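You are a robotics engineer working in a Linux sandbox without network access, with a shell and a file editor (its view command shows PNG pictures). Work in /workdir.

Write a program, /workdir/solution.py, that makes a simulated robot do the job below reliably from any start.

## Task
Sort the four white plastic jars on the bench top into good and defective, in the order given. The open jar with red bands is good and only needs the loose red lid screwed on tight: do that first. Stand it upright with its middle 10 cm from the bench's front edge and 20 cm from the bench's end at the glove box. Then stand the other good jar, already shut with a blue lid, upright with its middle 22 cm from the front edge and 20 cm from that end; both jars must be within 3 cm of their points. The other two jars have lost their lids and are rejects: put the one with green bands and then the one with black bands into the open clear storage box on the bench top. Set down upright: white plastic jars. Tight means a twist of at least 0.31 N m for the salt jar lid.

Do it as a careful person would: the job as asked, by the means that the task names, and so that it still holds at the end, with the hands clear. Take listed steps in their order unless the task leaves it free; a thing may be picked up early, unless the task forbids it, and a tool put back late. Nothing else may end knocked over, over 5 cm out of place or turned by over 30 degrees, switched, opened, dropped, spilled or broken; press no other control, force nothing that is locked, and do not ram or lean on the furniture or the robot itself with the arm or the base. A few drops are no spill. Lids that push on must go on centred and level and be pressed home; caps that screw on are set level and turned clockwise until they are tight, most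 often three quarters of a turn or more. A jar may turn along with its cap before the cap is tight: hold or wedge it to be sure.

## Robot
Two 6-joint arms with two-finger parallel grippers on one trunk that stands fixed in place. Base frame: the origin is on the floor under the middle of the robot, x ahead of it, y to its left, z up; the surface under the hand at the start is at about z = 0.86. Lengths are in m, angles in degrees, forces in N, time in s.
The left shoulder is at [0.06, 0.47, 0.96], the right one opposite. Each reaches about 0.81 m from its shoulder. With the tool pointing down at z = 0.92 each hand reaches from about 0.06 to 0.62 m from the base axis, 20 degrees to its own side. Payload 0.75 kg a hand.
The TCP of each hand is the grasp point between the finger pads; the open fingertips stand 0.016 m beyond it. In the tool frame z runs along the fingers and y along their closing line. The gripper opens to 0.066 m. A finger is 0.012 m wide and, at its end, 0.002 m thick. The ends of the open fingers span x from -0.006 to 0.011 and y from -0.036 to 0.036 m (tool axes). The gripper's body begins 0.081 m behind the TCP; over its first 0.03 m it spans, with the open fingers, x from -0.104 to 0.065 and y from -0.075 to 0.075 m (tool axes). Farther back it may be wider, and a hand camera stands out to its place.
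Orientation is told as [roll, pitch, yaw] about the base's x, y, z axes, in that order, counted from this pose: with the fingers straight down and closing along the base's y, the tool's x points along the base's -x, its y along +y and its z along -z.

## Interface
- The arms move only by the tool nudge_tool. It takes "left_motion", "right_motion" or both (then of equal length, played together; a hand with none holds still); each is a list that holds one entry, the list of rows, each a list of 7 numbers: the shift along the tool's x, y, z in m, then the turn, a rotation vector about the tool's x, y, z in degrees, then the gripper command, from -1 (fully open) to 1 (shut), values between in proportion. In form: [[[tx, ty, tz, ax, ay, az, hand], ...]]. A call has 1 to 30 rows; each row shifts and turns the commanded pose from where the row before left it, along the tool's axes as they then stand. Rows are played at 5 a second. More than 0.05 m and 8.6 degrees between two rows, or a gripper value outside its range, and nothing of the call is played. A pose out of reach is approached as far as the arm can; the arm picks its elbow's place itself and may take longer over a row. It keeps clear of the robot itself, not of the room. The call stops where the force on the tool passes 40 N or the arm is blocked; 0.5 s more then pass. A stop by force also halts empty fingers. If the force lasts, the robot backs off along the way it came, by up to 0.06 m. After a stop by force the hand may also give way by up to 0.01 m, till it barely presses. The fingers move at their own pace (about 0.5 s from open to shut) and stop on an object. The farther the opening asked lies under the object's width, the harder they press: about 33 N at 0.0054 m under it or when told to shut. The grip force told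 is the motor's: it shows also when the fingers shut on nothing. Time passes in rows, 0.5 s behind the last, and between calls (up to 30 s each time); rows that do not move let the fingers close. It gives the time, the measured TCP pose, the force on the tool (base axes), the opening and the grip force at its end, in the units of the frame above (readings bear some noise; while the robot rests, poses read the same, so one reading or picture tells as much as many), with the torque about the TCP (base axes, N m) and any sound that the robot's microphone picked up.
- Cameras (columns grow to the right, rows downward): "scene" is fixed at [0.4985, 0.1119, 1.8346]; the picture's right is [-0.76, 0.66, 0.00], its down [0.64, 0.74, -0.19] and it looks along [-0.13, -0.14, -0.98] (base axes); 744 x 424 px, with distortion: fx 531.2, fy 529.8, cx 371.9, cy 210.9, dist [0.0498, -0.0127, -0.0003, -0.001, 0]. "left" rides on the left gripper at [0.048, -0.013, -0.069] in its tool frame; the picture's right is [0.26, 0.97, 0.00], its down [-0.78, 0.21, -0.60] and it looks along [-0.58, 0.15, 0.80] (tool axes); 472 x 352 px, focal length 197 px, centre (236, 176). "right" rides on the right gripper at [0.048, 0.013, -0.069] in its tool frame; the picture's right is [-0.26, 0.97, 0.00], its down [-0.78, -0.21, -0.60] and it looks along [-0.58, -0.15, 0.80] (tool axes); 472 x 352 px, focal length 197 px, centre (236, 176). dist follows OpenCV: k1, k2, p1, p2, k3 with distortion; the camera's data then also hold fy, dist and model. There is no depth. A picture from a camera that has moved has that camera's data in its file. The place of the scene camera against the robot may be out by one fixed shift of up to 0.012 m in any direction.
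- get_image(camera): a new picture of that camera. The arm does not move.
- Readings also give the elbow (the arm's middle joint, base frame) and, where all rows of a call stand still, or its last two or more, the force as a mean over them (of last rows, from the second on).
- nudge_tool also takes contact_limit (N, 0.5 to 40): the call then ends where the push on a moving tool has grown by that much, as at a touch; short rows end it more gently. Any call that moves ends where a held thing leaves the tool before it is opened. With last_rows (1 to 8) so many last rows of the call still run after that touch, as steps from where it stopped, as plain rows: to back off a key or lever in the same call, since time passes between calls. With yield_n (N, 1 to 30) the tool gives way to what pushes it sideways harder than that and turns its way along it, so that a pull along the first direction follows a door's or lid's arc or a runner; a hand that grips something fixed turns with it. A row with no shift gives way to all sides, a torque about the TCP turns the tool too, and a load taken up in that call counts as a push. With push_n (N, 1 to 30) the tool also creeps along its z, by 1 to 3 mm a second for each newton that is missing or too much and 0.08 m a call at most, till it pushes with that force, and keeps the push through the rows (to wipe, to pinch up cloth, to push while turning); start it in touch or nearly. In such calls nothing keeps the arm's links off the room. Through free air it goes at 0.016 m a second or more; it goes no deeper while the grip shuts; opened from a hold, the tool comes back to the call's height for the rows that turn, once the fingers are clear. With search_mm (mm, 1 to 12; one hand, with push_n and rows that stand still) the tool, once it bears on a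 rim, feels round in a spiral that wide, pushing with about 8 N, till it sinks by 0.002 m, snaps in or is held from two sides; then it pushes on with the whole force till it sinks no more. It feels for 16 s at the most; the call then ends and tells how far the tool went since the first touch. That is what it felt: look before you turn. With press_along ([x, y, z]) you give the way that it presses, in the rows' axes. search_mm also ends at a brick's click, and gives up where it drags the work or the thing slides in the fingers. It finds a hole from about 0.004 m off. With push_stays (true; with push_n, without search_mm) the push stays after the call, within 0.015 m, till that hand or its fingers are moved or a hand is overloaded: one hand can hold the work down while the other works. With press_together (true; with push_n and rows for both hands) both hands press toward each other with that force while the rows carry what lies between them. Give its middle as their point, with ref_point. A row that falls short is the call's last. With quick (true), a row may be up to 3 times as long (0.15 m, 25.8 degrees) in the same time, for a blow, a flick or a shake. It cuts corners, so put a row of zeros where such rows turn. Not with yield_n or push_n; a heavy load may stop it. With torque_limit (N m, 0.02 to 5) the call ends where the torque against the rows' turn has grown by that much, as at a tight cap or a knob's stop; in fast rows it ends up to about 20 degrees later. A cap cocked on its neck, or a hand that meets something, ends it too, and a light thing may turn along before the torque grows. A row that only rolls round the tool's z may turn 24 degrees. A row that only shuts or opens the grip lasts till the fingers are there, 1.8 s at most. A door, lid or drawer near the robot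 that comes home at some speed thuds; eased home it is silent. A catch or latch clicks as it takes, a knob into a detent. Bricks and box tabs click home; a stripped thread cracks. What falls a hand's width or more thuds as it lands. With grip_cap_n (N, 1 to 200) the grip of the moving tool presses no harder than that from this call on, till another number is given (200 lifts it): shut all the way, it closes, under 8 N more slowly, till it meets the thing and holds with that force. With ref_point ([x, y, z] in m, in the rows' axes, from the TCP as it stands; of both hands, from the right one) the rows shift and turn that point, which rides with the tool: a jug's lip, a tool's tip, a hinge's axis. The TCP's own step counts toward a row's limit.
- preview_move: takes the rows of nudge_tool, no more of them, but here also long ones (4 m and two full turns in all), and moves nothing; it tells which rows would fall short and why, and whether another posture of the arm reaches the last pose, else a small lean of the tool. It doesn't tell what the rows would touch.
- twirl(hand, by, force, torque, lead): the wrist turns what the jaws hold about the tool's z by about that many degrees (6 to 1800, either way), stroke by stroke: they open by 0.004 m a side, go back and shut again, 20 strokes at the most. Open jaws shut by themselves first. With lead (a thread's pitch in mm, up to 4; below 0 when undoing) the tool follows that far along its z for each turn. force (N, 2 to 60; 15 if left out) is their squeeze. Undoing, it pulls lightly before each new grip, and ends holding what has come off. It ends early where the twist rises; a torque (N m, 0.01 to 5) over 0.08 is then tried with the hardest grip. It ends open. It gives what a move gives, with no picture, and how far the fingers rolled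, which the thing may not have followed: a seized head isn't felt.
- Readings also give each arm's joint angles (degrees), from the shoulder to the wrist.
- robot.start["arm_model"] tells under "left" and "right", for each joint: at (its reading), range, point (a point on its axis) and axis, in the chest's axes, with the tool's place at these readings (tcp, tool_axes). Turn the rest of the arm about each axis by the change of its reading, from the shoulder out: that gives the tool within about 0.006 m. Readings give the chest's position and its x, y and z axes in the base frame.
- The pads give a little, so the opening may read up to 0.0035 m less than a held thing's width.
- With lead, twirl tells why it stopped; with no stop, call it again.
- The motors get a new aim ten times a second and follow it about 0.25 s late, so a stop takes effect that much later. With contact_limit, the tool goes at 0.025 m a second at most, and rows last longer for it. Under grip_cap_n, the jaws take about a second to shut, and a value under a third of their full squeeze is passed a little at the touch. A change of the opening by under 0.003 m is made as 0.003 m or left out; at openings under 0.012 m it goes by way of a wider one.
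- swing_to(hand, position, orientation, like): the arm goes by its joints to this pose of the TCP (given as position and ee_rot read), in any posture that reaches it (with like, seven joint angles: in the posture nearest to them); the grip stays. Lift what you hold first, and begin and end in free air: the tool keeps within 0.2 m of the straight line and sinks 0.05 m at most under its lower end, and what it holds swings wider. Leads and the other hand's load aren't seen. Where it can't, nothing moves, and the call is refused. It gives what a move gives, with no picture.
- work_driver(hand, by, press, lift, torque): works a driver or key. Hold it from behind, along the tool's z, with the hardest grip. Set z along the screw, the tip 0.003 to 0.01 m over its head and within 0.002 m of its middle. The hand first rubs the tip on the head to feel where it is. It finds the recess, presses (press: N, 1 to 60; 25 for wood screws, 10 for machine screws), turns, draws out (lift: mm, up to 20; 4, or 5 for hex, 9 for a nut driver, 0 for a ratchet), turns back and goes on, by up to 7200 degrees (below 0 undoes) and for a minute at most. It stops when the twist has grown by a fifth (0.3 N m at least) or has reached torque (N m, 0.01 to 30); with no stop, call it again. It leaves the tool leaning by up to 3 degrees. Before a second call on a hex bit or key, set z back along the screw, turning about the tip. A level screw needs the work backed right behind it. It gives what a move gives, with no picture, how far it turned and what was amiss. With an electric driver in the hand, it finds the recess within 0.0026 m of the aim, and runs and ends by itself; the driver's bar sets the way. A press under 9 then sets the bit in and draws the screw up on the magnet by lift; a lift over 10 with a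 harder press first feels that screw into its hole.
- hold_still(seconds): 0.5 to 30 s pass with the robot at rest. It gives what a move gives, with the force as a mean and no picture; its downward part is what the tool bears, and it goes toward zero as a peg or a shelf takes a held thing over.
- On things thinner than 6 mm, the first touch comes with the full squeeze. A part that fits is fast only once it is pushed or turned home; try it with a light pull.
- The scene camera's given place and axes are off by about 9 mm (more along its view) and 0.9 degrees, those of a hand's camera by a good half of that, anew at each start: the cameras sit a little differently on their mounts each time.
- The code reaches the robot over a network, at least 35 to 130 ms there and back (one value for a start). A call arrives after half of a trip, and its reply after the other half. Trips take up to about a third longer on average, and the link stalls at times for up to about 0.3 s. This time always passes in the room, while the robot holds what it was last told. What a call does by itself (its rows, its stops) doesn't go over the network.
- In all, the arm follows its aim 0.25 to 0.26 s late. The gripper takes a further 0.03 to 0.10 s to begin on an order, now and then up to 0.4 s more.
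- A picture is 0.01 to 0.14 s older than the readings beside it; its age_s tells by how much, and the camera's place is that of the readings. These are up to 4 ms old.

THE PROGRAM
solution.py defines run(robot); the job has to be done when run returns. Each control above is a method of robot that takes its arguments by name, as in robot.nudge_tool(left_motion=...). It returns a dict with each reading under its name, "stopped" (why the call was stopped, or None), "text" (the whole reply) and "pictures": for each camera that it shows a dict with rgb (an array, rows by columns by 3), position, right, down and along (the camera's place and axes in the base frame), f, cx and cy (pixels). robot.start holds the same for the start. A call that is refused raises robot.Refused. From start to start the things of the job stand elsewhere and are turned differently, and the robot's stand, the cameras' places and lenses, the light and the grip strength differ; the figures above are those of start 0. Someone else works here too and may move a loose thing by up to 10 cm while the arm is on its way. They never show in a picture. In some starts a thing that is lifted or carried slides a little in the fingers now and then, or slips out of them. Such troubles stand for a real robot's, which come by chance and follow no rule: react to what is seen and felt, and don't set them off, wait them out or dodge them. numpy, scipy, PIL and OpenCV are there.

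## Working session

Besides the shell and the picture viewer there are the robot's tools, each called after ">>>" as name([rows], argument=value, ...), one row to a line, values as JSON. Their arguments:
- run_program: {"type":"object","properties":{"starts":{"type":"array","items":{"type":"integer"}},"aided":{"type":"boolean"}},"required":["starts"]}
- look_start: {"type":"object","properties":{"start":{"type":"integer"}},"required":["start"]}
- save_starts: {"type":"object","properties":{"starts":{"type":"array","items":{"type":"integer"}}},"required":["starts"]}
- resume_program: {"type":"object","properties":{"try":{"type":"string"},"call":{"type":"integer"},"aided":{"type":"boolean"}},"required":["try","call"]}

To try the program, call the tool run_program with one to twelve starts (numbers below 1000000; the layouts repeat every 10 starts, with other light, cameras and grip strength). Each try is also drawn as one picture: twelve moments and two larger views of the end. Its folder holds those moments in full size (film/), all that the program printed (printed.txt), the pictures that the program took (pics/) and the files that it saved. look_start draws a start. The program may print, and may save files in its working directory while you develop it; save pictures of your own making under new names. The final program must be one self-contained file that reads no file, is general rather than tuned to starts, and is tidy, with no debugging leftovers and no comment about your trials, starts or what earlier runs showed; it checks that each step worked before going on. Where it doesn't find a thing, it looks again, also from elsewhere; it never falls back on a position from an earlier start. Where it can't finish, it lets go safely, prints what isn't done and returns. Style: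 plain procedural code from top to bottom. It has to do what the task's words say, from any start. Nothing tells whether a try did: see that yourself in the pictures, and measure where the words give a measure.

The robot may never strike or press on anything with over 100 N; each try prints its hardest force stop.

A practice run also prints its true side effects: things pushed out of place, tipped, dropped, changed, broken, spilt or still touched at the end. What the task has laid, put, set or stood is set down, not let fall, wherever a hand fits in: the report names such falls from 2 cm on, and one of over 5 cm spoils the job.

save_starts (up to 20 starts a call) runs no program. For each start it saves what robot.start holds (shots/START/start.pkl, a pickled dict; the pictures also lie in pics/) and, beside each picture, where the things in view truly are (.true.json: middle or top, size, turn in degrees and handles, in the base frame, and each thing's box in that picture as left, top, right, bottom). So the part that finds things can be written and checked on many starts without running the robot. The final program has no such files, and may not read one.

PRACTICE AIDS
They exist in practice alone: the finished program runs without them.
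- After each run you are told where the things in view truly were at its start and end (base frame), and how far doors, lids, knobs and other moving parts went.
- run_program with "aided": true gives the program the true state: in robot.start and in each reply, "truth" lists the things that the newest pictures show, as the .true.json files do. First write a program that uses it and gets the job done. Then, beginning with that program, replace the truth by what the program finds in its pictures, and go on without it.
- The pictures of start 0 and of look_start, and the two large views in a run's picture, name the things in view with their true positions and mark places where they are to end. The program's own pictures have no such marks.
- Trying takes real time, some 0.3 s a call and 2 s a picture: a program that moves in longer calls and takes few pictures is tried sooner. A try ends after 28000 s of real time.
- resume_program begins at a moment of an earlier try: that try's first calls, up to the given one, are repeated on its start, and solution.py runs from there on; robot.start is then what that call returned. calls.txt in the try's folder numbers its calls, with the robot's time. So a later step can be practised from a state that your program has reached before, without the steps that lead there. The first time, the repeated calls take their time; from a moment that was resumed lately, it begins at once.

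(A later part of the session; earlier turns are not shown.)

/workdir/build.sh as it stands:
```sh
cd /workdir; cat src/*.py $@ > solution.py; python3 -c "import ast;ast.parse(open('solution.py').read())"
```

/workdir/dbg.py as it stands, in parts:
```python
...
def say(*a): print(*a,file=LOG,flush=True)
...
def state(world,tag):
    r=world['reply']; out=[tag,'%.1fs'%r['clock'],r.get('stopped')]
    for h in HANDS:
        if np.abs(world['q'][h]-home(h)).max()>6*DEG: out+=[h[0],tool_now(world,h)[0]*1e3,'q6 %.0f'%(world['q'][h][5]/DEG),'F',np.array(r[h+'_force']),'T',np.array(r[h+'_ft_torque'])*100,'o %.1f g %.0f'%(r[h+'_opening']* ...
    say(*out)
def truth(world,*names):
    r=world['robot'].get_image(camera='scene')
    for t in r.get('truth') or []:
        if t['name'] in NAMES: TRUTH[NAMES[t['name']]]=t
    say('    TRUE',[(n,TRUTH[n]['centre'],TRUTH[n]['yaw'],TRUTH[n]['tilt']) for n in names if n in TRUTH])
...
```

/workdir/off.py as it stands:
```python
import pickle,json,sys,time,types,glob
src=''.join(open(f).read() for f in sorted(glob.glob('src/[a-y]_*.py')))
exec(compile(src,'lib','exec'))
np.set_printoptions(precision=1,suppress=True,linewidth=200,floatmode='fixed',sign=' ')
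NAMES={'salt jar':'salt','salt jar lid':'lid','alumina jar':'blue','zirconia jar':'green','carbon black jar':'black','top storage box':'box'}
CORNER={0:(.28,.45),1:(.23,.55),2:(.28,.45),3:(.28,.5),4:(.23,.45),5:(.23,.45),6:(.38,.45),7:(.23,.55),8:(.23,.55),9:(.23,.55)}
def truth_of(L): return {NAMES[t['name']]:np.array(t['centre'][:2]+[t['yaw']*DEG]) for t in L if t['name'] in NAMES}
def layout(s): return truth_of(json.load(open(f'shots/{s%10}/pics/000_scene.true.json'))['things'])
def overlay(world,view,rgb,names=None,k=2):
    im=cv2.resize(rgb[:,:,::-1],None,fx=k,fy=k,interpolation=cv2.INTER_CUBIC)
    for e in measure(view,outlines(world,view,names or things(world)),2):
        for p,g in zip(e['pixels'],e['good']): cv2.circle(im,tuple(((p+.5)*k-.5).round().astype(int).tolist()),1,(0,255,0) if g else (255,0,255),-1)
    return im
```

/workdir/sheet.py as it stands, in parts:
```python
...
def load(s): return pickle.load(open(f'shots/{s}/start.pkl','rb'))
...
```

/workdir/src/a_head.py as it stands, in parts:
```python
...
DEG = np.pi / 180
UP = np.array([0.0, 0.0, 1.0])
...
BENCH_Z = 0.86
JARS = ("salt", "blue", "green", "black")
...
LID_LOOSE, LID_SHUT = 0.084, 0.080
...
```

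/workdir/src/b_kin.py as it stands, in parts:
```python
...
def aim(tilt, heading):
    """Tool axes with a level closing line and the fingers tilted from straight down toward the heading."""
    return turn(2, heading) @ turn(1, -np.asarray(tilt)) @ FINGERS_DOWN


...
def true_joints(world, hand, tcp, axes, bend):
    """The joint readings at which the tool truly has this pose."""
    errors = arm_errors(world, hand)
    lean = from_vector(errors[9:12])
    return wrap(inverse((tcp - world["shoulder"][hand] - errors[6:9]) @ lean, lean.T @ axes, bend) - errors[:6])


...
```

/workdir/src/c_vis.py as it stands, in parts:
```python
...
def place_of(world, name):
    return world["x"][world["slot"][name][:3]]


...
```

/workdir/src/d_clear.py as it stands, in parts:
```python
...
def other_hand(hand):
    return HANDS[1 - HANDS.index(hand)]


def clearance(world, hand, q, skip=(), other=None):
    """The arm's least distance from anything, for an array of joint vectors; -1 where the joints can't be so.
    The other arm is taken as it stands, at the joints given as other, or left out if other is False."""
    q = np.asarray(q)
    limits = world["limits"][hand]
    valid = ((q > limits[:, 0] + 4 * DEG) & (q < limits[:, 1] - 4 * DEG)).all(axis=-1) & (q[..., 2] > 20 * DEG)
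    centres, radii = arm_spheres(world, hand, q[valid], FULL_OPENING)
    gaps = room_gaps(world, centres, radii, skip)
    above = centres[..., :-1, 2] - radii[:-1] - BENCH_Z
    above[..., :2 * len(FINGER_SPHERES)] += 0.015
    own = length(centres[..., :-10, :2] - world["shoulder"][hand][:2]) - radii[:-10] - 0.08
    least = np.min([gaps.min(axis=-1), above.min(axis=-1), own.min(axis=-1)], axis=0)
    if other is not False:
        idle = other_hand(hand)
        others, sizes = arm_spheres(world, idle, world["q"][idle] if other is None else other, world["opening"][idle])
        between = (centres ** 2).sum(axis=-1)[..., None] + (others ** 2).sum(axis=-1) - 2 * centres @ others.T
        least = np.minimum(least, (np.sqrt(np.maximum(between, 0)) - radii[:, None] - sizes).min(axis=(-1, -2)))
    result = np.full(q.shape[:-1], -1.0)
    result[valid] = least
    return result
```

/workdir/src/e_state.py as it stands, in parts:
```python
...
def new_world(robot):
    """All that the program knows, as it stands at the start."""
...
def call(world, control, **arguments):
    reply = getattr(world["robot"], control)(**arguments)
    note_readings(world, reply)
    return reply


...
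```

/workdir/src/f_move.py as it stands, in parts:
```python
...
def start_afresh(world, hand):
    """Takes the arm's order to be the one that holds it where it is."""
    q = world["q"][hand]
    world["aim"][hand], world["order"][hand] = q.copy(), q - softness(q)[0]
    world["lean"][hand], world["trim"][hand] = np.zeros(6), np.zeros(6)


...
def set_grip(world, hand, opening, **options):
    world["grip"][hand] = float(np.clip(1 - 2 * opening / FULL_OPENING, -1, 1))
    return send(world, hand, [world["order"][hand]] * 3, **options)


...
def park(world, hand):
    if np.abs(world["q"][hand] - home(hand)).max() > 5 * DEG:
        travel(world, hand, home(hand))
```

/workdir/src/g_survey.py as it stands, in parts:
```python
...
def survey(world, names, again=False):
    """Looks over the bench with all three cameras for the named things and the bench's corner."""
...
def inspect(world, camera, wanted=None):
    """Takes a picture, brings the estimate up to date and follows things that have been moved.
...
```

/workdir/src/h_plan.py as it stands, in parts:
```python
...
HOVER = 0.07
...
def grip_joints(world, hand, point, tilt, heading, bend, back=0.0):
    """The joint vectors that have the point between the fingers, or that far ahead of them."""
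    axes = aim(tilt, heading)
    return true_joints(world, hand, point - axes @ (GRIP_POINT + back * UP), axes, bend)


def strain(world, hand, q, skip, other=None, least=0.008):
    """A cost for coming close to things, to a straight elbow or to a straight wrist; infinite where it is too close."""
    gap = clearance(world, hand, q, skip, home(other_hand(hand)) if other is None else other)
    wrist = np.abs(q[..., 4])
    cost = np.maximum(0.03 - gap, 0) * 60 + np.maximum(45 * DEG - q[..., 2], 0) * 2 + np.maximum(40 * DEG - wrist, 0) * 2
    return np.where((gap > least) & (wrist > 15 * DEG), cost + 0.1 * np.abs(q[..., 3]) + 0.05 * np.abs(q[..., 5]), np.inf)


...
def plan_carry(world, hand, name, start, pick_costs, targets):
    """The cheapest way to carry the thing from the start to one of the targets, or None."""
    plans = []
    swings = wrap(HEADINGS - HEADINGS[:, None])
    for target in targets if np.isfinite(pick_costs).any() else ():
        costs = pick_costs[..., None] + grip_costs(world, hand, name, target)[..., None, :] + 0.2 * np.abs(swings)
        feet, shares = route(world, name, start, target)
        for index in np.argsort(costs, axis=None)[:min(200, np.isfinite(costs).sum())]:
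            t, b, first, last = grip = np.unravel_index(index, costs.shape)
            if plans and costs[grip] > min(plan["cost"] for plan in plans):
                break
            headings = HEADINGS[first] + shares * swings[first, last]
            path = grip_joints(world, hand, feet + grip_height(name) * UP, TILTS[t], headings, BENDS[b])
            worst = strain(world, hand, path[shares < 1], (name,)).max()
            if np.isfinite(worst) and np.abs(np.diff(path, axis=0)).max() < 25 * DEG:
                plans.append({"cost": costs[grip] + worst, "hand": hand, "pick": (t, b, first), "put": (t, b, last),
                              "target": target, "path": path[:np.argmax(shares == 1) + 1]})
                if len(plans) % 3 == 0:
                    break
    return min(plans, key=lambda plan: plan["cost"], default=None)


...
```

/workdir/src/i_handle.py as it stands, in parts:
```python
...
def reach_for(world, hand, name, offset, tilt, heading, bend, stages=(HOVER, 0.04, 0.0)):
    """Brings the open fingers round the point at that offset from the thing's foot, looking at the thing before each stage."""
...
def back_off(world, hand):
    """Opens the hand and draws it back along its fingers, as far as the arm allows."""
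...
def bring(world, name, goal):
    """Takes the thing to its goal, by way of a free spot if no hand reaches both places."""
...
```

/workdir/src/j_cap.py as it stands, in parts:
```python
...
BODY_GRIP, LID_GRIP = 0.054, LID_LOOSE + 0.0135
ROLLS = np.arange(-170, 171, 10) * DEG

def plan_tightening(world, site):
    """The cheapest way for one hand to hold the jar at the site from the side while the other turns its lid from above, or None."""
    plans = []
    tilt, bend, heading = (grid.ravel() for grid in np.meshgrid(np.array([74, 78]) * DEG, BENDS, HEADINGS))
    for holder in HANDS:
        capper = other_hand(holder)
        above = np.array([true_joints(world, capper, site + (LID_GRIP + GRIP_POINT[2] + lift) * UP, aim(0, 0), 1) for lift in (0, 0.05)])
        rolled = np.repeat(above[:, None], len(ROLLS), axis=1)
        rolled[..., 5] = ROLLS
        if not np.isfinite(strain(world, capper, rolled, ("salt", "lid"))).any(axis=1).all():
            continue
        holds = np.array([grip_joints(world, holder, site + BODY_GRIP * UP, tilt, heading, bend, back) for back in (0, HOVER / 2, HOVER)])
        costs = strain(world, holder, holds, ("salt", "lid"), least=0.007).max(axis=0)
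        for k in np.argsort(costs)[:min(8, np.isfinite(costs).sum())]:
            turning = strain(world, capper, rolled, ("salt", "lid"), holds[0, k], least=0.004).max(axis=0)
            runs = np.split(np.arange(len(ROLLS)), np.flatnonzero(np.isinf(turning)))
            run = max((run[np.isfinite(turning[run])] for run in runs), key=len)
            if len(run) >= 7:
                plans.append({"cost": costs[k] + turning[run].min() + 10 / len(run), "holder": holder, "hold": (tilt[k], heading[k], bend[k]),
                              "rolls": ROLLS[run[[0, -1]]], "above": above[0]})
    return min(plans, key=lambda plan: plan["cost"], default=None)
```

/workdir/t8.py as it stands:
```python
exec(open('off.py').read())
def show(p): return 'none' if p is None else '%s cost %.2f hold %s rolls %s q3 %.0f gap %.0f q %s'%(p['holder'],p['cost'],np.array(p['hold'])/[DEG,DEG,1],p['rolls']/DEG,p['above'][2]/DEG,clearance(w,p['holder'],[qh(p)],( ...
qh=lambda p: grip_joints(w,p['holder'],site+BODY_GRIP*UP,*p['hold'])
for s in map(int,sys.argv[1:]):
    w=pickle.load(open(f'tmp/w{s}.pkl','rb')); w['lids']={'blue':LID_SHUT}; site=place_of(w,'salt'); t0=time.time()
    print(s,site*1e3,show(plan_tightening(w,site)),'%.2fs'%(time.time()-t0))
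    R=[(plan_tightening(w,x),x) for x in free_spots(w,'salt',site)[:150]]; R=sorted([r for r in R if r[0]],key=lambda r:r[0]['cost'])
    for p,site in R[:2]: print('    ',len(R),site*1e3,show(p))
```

```bash
cd /workdir && python3 - <<'E'
s=open('src/d_clear.py').read()
s=s.replace("radii[:-1] - BENCH_Z\n","radii[:-1] - BENCH_Z + 0.008\n")
open('src/d_clear.py','w').write(s)
s=open('src/h_plan.py').read()
s=s.replace("other=None, least=0.008","other=None").replace("(gap > least)","(gap > 0.012)")
open('src/h_plan.py','w').write(s)
s=open('src/j_cap.py').read()
a=s.index('        costs = strain(world, holder'); b=s.index('    return min(plans')
s=s[:a]+'''        costs = strain(world, holder, holds, ("salt", "lid")).max(axis=0)
        for k in np.argsort(costs)[:min(8, np.isfinite(costs).sum())]:
            turning = strain(world, capper, rolled, ("salt", "lid"), holds[0, k]).max(axis=0)
            windows = np.lib.stride_tricks.sliding_window_view(turning, STROKE // 10 + 1).max(axis=1)
            if np.isfinite(windows).any():
                plans.append({"cost": costs[k] + windows.min(), "holder": holder, "hold": (tilt[k], heading[k], bend[k]),
                              "heading": above[0, 5] - ROLLS[windows.argmin()]})
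'''+s[b:]
s=s.replace("ROLLS = np","STROKE = 90\nROLLS = np").replace("np.array([74, 78])","np.array([74, 78, 80])")
open('src/j_cap.py','w').write(s)
s=open('t8.py').read()
s=s.replace("rolls %s q3 %.0f","heading %.0f").replace("p['rolls']/DEG,p['above'][2]/DEG","p['heading']/DEG").replace("R[:2]","R[:1]")
open('t8.py','w').write(s)
E
python3 t8.py 0 1 2 3 4 15 6 7 8 9 | cut -c1-110
cat > exp.py <<'E'
def run(robot):
    world=new_world(robot); survey(world,JARS+('lid','box'))
    try:
        bring(world,'lid','mouth'); truth(world,'lid','salt')
        plan=plan_tightening(world,place_of(world,'salt')); say(plan); H=plan['holder']; C=other_hand(H)
        park(world,C)
        reach_for(world,H,'salt',BODY_GRIP*UP,*plan['hold'],stages=(HOVER,.045,.015,0)); truth(world,'lid','salt'); set_grip(world,H,0); state(world,'hold'); truth(world,'lid','salt')
        reach_for(world,C,'salt',LID_GRIP*UP+aim(0,plan['heading'])@[.002,0,0],0,plan['heading'],1,stages=(.05,.03,0)); state(world,'capper')
        def rows(*r,**k): return call(world,'nudge_tool',**{C+'_motion':[list(r)]},**k)
        done=False
        for stroke in range(7):
            rows(*[[0,0,0,0,0,0,1]]*3,[0,0,.0015,0,0,0,1]); state(world,'shut'); truth(world,'lid','salt')
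            r=rows(*[[0,0,.004*3/360,0,0,3,1]]*30,torque_limit=.2); state(world,'turned'); truth(world,'lid','salt')
            if r['stopped']:
                for k in range(12):
                    r=rows([0,0,0,0,0,1.5,1]); state(world,'step')
                    if r[C+'_ft_torque'][2]>.55: break
                truth(world,'lid','salt'); break
            rows([0,0,-.0015,0,0,0,-1],*[[0,0,0,0,0,0,-1]]*2,*[[0,0,0,0,0,-22.5,-1]]*4); state(world,'back')
        start_afresh(world,C); back_off(world,C); world['lids']['salt']=LID_SHUT; inspect(world,C,'salt'); park(world,C); inspect(world,H,'salt'); back_off(world,H); inspect(world,H,'salt'); truth(world,'lid','salt')
    except Trouble as e: print(repr(e)); state(world,'trouble')
E
bash build.sh dbg.py exp.py
```

```text
0 [ 407.2  102.0  860.0] right cost 2.20 hold [78.0 30.0 -1.0] heading -95 gap 16 q [ 71.4  47.2  76.1  66.1 -
     39 [ 408.9  100.9  860.0] right cost 2.20 hold [78.0 30.0 -1.0] heading -95 gap 16 q [ 71.2  47.1  76.2  
1 [ 316.1   94.7  860.0] none 0.05s
     51 [ 410.0  108.0  860.0] right cost 2.20 hold [78.0 30.0 -1.0] heading 86 gap 15 q [ 70.7  45.7  78.1  6
2 [ 376.3    6.9  860.0] none 0.00s
     35 [ 399.7   97.9  860.0] right cost 2.27 hold [78.0 30.0 -1.0] heading 89 gap 14 q [ 70.9  46.6  76.7  6
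3 [ 390.5  127.6  860.0] right cost 2.13 hold [78.0 30.0 -1.0] heading -96 gap 17 q [ 74.0  48.6  73.2  70.8 -
     35 [ 426.9   98.8  860.0] right cost 2.12 hold [78.0 30.0 -1.0] heading -95 gap 17 q [ 69.1  45.9  78.5  
4 [ 346.9   48.4  860.0] none 0.05s
     45 [ 408.0  104.0  860.0] right cost 2.01 hold [78.0 30.0 -1.0] heading 85 gap 19 q [ 69.5  46.3  76.7  6
15 [ 396.0  101.0  860.0] none 0.05s
     52 [ 414.0  112.0  860.0] right cost 2.03 hold [78.0 30.0 -1.0] heading 85 gap 18 q [ 68.5  46.3  77.1  7
6 [460.8 -27.4 860.0] none 0.00s
     10 [ 436.0  150.0  860.0] right cost 2.23 hold [78.0 90.0 -1.0] heading -30 gap 15 q [ 47.2  58.4  52.4 -
7 [ 430.1  188.4  860.0] right cost 2.18 hold [ 78.0  30.0   1.0] heading 82 gap 22 q [ 69.6  65.5  37.1 -84.2
     25 [ 287.5  169.5  860.0] right cost 1.85 hold [78.0 40.0 -1.0] heading 96 gap 22 q [ 80.7  46.5  75.5  7
8 [ 424.7  195.7  860.0] right cost 2.42 hold [78.0 40.0 -1.0] heading 91 gap 18 q [ 69.7  61.3  47.5  80.3 -3
     25 [ 336.0   10.0  860.0] right cost 2.05 hold [78.0 10.0 -1.0] heading 69 gap 18 q [ 81.5  38.0  94.5  8
9 [ 344.3  125.1  860.0] right cost 1.89 hold [78.0 30.0 -1.0] heading 89 gap 21 q [ 76.7  45.8  78.3  77.2 -4
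     54 [ 308.5  166.7  860.0] right cost 1.89 hold [78.0 40.0 -1.0] heading 99 gap 21 q [ 78.8  47.5  74.9  7
```

>>> run_program(starts=[9], aided=true)

```text
start 9: the program ran to its end; ended at 166 s after 136 calls; force stops 0; side effects: none; picture: runs/010_start9/film.png
truly, at the start (base frame, m): salt jar middle [0.344, 0.125, 0.906], turned 82.0 degrees; front strip of the bench top [0.37, -0.5, 0.86], turned -90.0 degrees; alumina jar middle [0.522, 0.091, 0.906], turned -101.0 degrees; zirconia jar middle [0.519, -0.036, 0.906], turned 43.0 degrees; top storage box middle [0.367, -0.199, 0.911], turned -80.0 degrees; carbon black jar middle [0.35, -0.029, 0.906], turned -8.0 degrees; salt jar lid middle [0.29, 0.044, 0.868], turned -90.0 degrees; alumina jar lid middle [0.522, 0.091, 0.948], turned -101.0 degrees; airlock door clamp middle [0.643, 0.195, 1.1], turned to -0.0 degrees (shut 0.0, open 90.0); sponge middle [0.56, 0.224, 0.876]; argon refill valve middle [0.633, 0.347, 1.025], turned to -0.0 degrees (shut 0.0, open 90.0); marker pen middle [0.55, 0.384, 0.869], turned -82.0 degrees; box lamp button middle [0.657, 0.347, 0.925], slid to -0.0 (shut 0.0, open 0.002)
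truly, at the end (base frame, m): salt jar middle [0.342, 0.123, 0.906], turned 79.0 degrees; front strip of the bench top [0.37, -0.5, 0.86], turned -90.0 degrees; alumina jar middle [0.522, 0.091, 0.906], turned -101.0 degrees; zirconia jar middle [0.519, -0.036, 0.906], turned 43.0 degrees; top storage box middle [0.367, -0.199, 0.911], turned -80.0 degrees; carbon black jar middle [0.35, -0.029, 0.906], turned -8.0 degrees; salt jar lid middle [0.342, 0.123, 0.949], turned 9.0 degrees; alumina jar lid middle [0.522, 0.091, 0.948], turned -101.0 degrees; sponge middle [0.56, 0.224, 0.876]; marker pen middle [0.55, 0.384, 0.869], turned -82.0 degrees; airlock door clamp middle [0.643, 0.195, 1.1], turned to -0.0 degrees (shut 0.0, open 90.0); argon refill valve middle [0.633, 0.347, 1.025], turned to -0.0 degrees (shut 0.0, open 90.0)
truly, parts that move: airlock door clamp turns from 0 (shut) to 90 (open) degrees: -0 at the start, -0 to -0 on the way, -0 at the end; argon refill valve turns from 0 (shut) to 90 (open) degrees: -0 at the start, -0 to -0 on the way, -0 at the end; box lamp button slides from 0 (shut) to 2 (open) mm: -0 at the start, -0 to -0 on the way, -0 at the end; vacuum valve turns from 0 (shut) to 90 (open) degrees: -0 at the start, -0 to -0 on the way, -0 at the end; balance tare button slides from 0 (shut) to 2 (open) mm: -0 at the start, -0 to -0 on the way, -0 at the end
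```

```bash
cd /workdir && d=$(ls -d runs/* | tail -1); echo $d; tail -n +21 $d/dbg.txt | cut -c1-260
```

```text
runs/010_start9
  v021 45.4s left  {'salt': 0.59, 'blue': 1.0, 'black': 0.67, 'lid': 0.99, 'box': 0.86}
  settle left [ 0.8 -0.7  1.6] -> [ 0.2 -0.1  0.1] 2.0s [-0.0  0.1 -0.1  0.1  0.1  0.1]
  v022 49.1s left  {'black': 0.69, 'lid': 1.0, 'box': 0.81}
  settle left [-1.6  0.6 -3.5] -> [-0.6  1.0  0.2] 3.1s [-0.0 -0.2  0.4 -0.0 -0.1  0.2]
  settle left [ 0.9 -0.6  0.3] -> [ 0.9 -0.6  0.3] 0.0s [ 0.0 -0.0 -0.0  0.1 -0.2  0.1]
  v023 56.6s scene  {'salt': 0.81, 'blue': 0.84, 'green': 0.73, 'black': 0.57, 'box': 0.86}
  v024 56.6s left held {'lid': 0.98}
   held lid 0.98 [ -2.5   0.1 -19.7   0.6  -1.0   0.0] open 49.6
  v025 56.6s left  {'black': 0.79}
  settle left [ 1.0  0.3  1.6] -> [ 1.0  0.3  1.6] 0.0s [ 0.1 -0.3  0.1  0.1 -0.3 -0.1]
  v026 61.2s scene  {'blue': 0.86, 'green': 0.71, 'black': 0.57, 'box': 0.89}
  v027 61.2s left held {'lid': 0.93}
   held lid 0.93 [ -2.4   0.1 -19.7   0.4  -0.4   0.0] open 49.6
  v028 61.2s left  {'salt': 0.79, 'blue': 0.91, 'green': 1.0, 'black': 0.68, 'box': 0.9}
  settle left [ 0.2  1.9 -0.7] -> [ 0.2  1.9 -0.7] 0.0s [ 0.1 -0.2  0.5  0.2 -0.2 -0.1]
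  v029 63.1s left held {'lid': 0.59}
   held lid 0.59 [ -4.0  -0.9 -18.3   3.9  -1.1  -0.0] open 49.6
  v030 63.1s left  {'salt': 0.87, 'blue': 0.95, 'green': 0.87, 'black': 0.67, 'box': 0.9}
  settle left [ 0.1  0.8  0.6] -> [ 0.3  0.8 -0.8] 8.2s [ 0.0  0.0  0.1  0.1 -0.0 -0.2]
  settle left [ 0.9  0.0  9.4] -> [ 0.3 -0.6  1.6] 1.0s [ 0.1 -0.4  0.3 -0.2 -0.6  0.0]
  v031 79.1s left  {'salt': 0.91, 'blue': 0.96, 'green': 1.0, 'black': 0.81, 'box': 0.97}
    TRUE [('lid', [0.344, 0.124, 0.951], -89.0, 0), ('salt', [0.344, 0.124, 0.906], 82.0, 0)]
{'cost': np.float64(1.8872451404725468), 'holder': 'right', 'hold': (np.float64(1.361356816555577), np.float64(0.5235987755982988), np.int64(-1)), 'heading': np.float64(1.5559633697827744)}
  v032 88.6s right  {'salt': 0.73, 'blue': 0.77, 'green': 0.55}
  settle right [-1.4 -0.9  0.6] -> [ 0.5 -0.0  0.2] 2.1s [-0.0  0.1  0.0 -0.4 -0.2  0.6]
  v033 92.3s right  {'salt': 0.77, 'blue': 0.68, 'green': 0.32}
  settle right [-0.1 -1.5 -2.6] -> [-0.4 -0.8  0.5] 5.5s [ 0.1 -0.1  0.1  0.3 -0.2 -0.3]
  v034 99.7s right  {'salt': 0.77, 'blue': 0.55, 'green': 0.16}
  settle right [-1.7 -1.8  5.3] -> [ 0.7 -0.1  0.1] 2.0s [-0.1 -0.1 -0.0  0.2  0.2 -0.4]
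    TRUE [('lid', [0.344, 0.124, 0.951], -89.0, 0), ('salt', [0.344, 0.124, 0.906], 82.0, 0)]
hold 105.2s None r [ 340.0  121.5  917.2] q6 -58 F [ 1.1  1.3  5.1] T [-5.0 29.0 22.0] o 57.7 g 33
    TRUE [('lid', [0.345, 0.123, 0.952], -89.0, 0), ('salt', [0.345, 0.123, 0.907], 82.0, 0)]
  v035 108.8s left  {'salt': 0.84, 'blue': 0.46}
  settle left [-0.1  0.4  0.3] -> [-0.1  0.4  0.3] 0.0s [-0.0 -0.3  0.4  0.1 -0.4 -0.1]
  v036 110.6s left  {'salt': 0.89}
  settle left [ 0.3  1.1 -0.2] -> [ 0.3  1.1 -0.2] 0.0s [ 0.1 -0.3  0.6  0.1 -0.5 -0.1]
capper 112.2s None l [ 345.2  125.1  963.3] q6 -140 F [ 0.1 -1.8  5.5] T [ 22.0  22.0   1.0] o 66.0 g 0 r [ 339.6  121.6  917.1] q6 -57 F [ 0.5 -0.7  4.4] T [-7.0 29.0 20.0] o 57.7 g 33
shut 113.8s None l [ 345.2  125.1  962.3] q6 -140 F [-0.7 -0.5  8.3] T [ 40.0  13.0   2.0] o 48.7 g 33 r [ 339.7  121.4  917.0] q6 -57 F [ 0.5 -0.4  4.9] T [  1.0  12.0  17.0] o 57.7 g 33
    TRUE [('lid', [0.344, 0.123, 0.951], -89.0, 0), ('salt', [0.344, 0.123, 0.907], 82.0, 0)]
turned 123.1s None l [ 346.1  123.8  961.4] q6 -50 F [-4.8  6.2  0.3] T [-35.0 -17.0   4.0] o 48.7 g 33 r [ 339.2  121.4  917.1] q6 -57 F [ 0.6 -0.1  5.2] T [ 0.0  2.0  1.0] o 57.7 g 33
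    TRUE [('lid', [0.344, 0.123, 0.951], -179.0, 0), ('salt', [0.344, 0.123, 0.907], 82.0, 0)]
back 125.3s None l [ 345.5  125.5  960.2] q6 -139 F [-5.7  6.7 -0.7] T [10.0 11.0 -3.0] o 65.7 g 0 r [ 339.2  121.3  917.1] q6 -57 F [ 0.4 -1.0  4.5] T [-5.0 11.0  9.0] o 57.7 g 33
shut 126.9s None l [ 345.2  125.0  960.1] q6 -140 F [-8.5 10.4  0.4] T [-24.0  -2.0  -2.0] o 49.6 g 33 r [ 339.8  121.0  917.0] q6 -57 F [ 1.0  0.0  3.8] T [ 0.0  4.0  6.0] o 57.7 g 33
    TRUE [('lid', [0.345, 0.123, 0.951], -179.0, 0), ('salt', [0.345, 0.123, 0.907], 82.0, 0)]
turned 135.4s None l [ 346.3  123.4  959.2] q6 -51 F [ 3.9 -5.5  5.2] T [  5.0  21.0  10.0] o 49.6 g 33 r [ 339.3  121.3  917.0] q6 -57 F [ 1.1  0.1  5.0] T [  6.0  -3.0 -14.0] o 57.7 g 33
    TRUE [('lid', [0.344, 0.123, 0.949], 92.0, 0), ('salt', [0.344, 0.123, 0.907], 82.0, 0)]
back 137.8s None l [ 345.3  125.6  958.3] q6 -140 F [-5.5  6.5 -2.7] T [-15.0  -7.0  -1.0] o 65.7 g 0 r [ 339.3  121.3  917.0] q6 -57 F [-0.1 -0.4  5.0] T [ 4.0  2.0  4.0] o 57.7 g 32
shut 139.4s None l [ 345.1  125.5  958.3] q6 -140 F [-0.6 -0.5  3.5] T [ 32.0  22.0   1.0] o 49.0 g 33 r [ 339.5  121.2  917.0] q6 -57 F [ 0.5 -0.4  4.1] T [ 7.0 -8.0  4.0] o 57.7 g 33
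    TRUE [('lid', [0.344, 0.123, 0.95], 92.0, 0), ('salt', [0.344, 0.123, 0.907], 82.0, 0)]
turned 147.6s stopped in row 26 (left hand): the torque grew by the amount asked; the commanded pose is now the measured one l [ 345.9  124.8  957.5] q6 -67 F [-6.0  7.8  0.4] T [-32.0 -18.0 -20.0] o 49.0 g 33 r [ 338.3  122.2  917.2] q6 -57 F [-0.2 -0.7  1.1]
    TRUE [('lid', [0.343, 0.124, 0.949], 19.0, 0), ('salt', [0.343, 0.124, 0.907], 82.0, 0)]
step 148.6s None l [ 345.9  124.8  957.6] q6 -67 F [-5.3  5.0  0.4] T [-28.0 -23.0   8.0] o 49.0 g 34 r [ 338.2  122.3  917.4] q6 -57 F [ 1.1  0.0  0.5] T [-2.0 21.0 14.0] o 57.7 g 33
step 149.5s None l [ 345.9  124.8  957.7] q6 -66 F [-4.0  4.4  0.3] T [ -5.0 -22.0  35.0] o 49.0 g 34 r [ 338.3  122.3  917.4] q6 -57 F [ 0.5 -0.3  0.7] T [-18.0  24.0  -4.0] o 57.7 g 33
step 150.3s None l [ 345.8  124.6  957.7] q6 -65 F [-1.4 -1.8 -0.2] T [17.0 -5.0 36.0] o 49.0 g 33 r [ 338.3  122.3  917.4] q6 -57 F [-1.0  0.7  0.2] T [-15.0   6.0 -15.0] o 57.7 g 32
step 151.1s None l [ 345.7  124.5  957.7] q6 -63 F [ 3.1 -5.1  2.0] T [ 22.0  31.0  45.0] o 49.0 g 33 r [ 338.3  122.2  917.4] q6 -57 F [ 0.4  0.0 -0.5] T [-14.0   5.0 -20.0] o 57.7 g 33
step 152.0s None l [ 345.5  124.3  957.6] q6 -62 F [ 3.4 -5.2  2.3] T [ 19.0  26.0  44.0] o 49.0 g 33 r [ 338.3  122.2  917.3] q6 -57 F [-0.5  0.4  0.3] T [-11.0   4.0 -17.0] o 57.3 g 32
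step 152.8s None l [ 345.7  124.0  957.3] q6 -61 F [ 1.7 -5.1  2.6] T [ 40.0  25.0  47.0] o 49.0 g 33 r [ 338.5  122.1  917.3] q6 -57 F [ 0.1  0.5  0.1] T [-15.0   3.0 -25.0] o 57.3 g 32
step 153.7s None l [ 345.6  123.8  957.2] q6 -59 F [ 2.1 -4.3  2.7] T [ 28.0  34.0  51.0] o 49.0 g 33 r [ 338.6  122.0  917.2] q6 -57 F [ 0.1  0.6 -0.3] T [-16.0   5.0 -14.0] o 57.3 g 31
step 154.6s None l [ 345.4  123.6  957.3] q6 -58 F [ 0.7 -1.1  0.6] T [ 16.0  25.0  47.0] o 49.0 g 33 r [ 338.7  122.0  917.2] q6 -57 F [ 0.3 -0.4 -0.3] T [-12.0   6.0 -19.0] o 57.3 g 31
step 155.4s None l [ 345.4  123.5  957.2] q6 -57 F [-4.3  4.1  0.1] T [-41.0  -9.0  57.0] o 49.0 g 33 r [ 338.7  121.9  917.1] q6 -57 F [-0.2  0.1  0.1] T [-13.0  14.0 -33.0] o 57.3 g 31
    TRUE [('lid', [0.342, 0.123, 0.949], 9.0, 0), ('salt', [0.342, 0.123, 0.907], 79.0, 0)]
  v037 158.7s left  {'salt': 0.96, 'blue': 0.94, 'black': 0.92}
  v038 161.7s right  {'salt': 0.46, 'blue': 0.5, 'green': 0.17}
  v039 165.5s right  {'salt': 0.76, 'blue': 0.81, 'green': 0.57}
    TRUE [('lid', [0.342, 0.123, 0.949], 9.0, 0), ('salt', [0.342, 0.123, 0.906], 79.0, 0)]
```

```bash
cd /workdir && cat > mont.py <<'E'
import sys,cv2,numpy as np,glob
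d=sys.argv[1] if '/' in sys.argv[1] else glob.glob('runs/%s*'%sys.argv[1])[0]
ims=[cv2.imread(f'{d}/v{int(k):03d}.jpg') for k in sys.argv[2:]]
n=3 if len(ims)>4 else 2 if len(ims)>1 else 1; W,H=(531,396) if n==3 else (708,528)
ims=[cv2.resize(i[::-1,::-1],(W,H),interpolation=cv2.INTER_AREA) for i in ims]
for i,k in zip(ims,sys.argv[2:]): cv2.putText(i,k,(5,20),0,.7,(0,255,255),2)
ims+=[ims[0]*0]*(-len(ims)%n)
cv2.imwrite('tmp/a.png',np.vstack([np.hstack(ims[i:i+n]) for i in range(0,len(ims),n)]))
E
python3 mont.py 010 21 28 29 32 33 34 35 37 38
```

```text
(no output)
```

View /workdir/tmp/a.png

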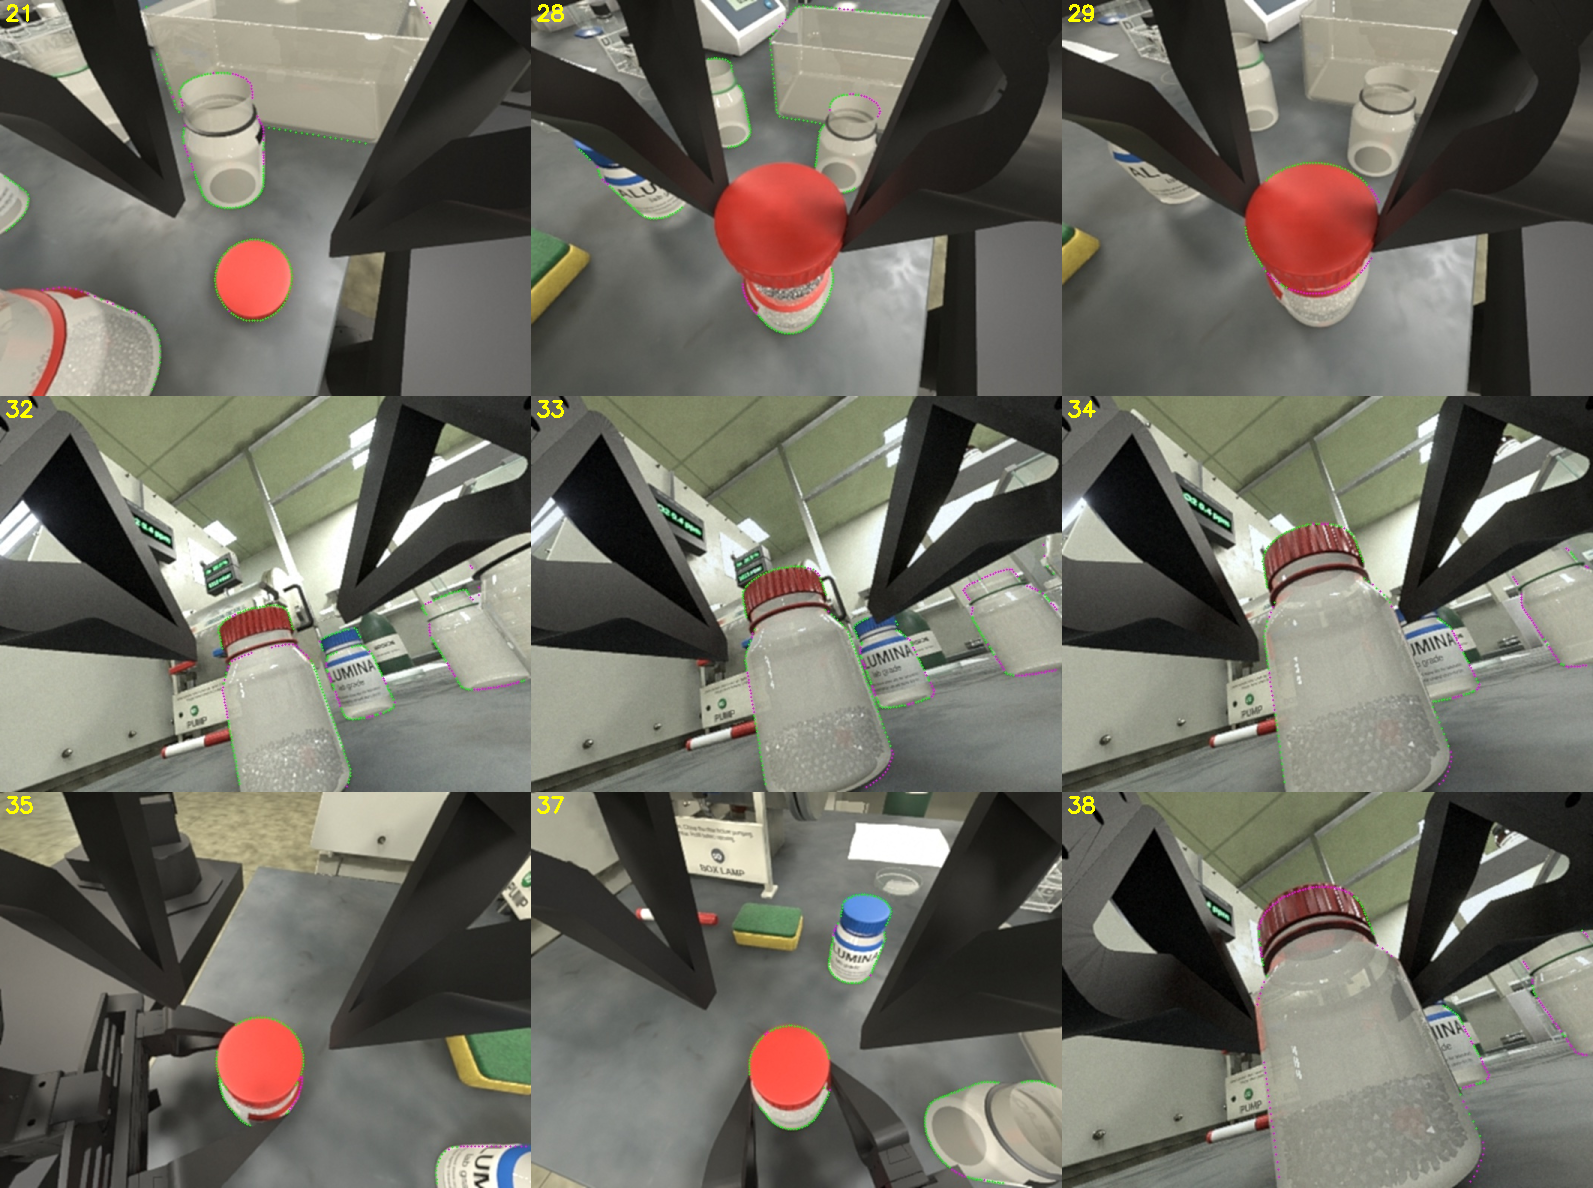

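```bash
cd /workdir
cat > t9.py <<'E'
exec(open('off.py').read())
for s in (1,4,15):
    w=pickle.load(open(f'tmp/w{s}.pkl','rb')); w['lids']={'blue':LID_SHUT}; site=place_of(w,'salt'); print(s)
    above=true_joints(w,'left',site+(LID_GRIP+.006)*UP,aim(0,0),1); rolled=np.repeat(above[None],len(ROLLS),0); rolled[:,5]=ROLLS
    for t in (74,76,78):
        hd=np.arange(10,60,5)*DEG
        holds=np.array([grip_joints(w,'right',site+BODY_GRIP*UP,t*DEG,hd,-1,b) for b in (0,.035,.07)])
        g=clearance(w,'right',holds,('salt','lid'),False).min(0)
        win=[np.lib.stride_tricks.sliding_window_view(clearance(w,'left',rolled,('salt','lid'),q),10).min(1).max() for q in holds[0]]
        print('  ',t,g*1e3,np.array(win)*1e3,np.abs(holds[...,4]).min(0)/DEG)
E
python3 t9.py
```

```text
1
   74 [ 22.1  22.1  22.1  22.1  22.1  22.1  22.1  22.1  22.1  22.1] [ 6.4  6.2  6.4  6.2  6.4  6.2  6.4  6.2  6.4  6.2] [ 71.2  66.0  61.0  56.2  51.6  47.3  43.2  39.6  36.4  33.9]
   76 [ 18.7  18.7  18.7  18.7  18.7  18.7  18.7  18.7  18.7  18.7] [ 11.2  11.0  11.2  11.0  11.2  11.0  11.2  11.0  11.2  11.0] [ 72.1  67.1  62.2  57.6  53.2  49.1  45.3  41.9  39.1  36.9]
   78 [ 15.4  15.4  15.4  15.4  15.4  15.4  15.4  15.4  15.4  15.4] [ 12.1  12.1  12.1  12.1  12.1  12.1  12.1  12.1  12.1  12.1] [ 73.1  68.2  63.5  59.1  54.9  51.0  47.5  44.4  41.8  39.8]
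4
   74 [ 25.4  25.4  25.4  25.4  25.4  25.4  25.4  25.4  24.0   9.3] [ 6.3  6.1  6.3  6.1  6.3  6.1  6.3  6.1  6.3  6.1] [ 62.9  58.2  53.6  49.2  45.1  41.3  38.0  35.1  32.9  31.4]
   76 [ 22.0  22.0  22.0  22.0  22.0  22.0  22.0  22.0  22.0   9.4] [ 9.5  9.2  9.5  9.2  9.5  9.2  9.5  9.2  9.5  9.2] [ 64.1  59.5  55.1  51.0  47.1  43.6  40.5  37.9  35.9  34.6]
   78 [ 18.7  18.7  18.7  18.7  18.7  18.7  18.7  18.7  18.7   9.0] [ 12.1  12.1  12.1  12.1  12.1  12.1  12.1  12.1  12.1  12.1] [ 65.4  60.9  56.7  52.8  49.2  45.9  43.0  40.7  38.9  37.8]
15
   74 [ 24.8  24.8  24.8  24.8  24.8  24.8  24.8  24.8  18.7   7.4] [ 9.8  9.9  9.8  9.9  9.8  9.9  9.8  9.9  9.8  9.9] [ 60.5  55.0  49.7  44.7  39.9  35.3  31.2  27.6  24.8  23.1]
   76 [ 21.5  21.5  21.5  21.5  21.5  21.5  21.5  21.5  16.9   7.7] [ 11.3  11.3  11.3  11.3  11.3  11.3  11.3  11.3  11.3  11.3] [ 61.3  56.0  50.9  46.0  41.5  37.2  33.4  30.2  27.7  26.2]
   78 [ 18.2  18.2  18.2  18.2  18.2  18.2  18.2  18.2  15.5   6.3] [ 12.1  12.1  12.1  12.1  12.1  12.1  12.1  12.1  12.1  12.1] [ 62.1  57.0  52.1  47.5  43.2  39.2  35.7  32.8  30.6  29.3]
```

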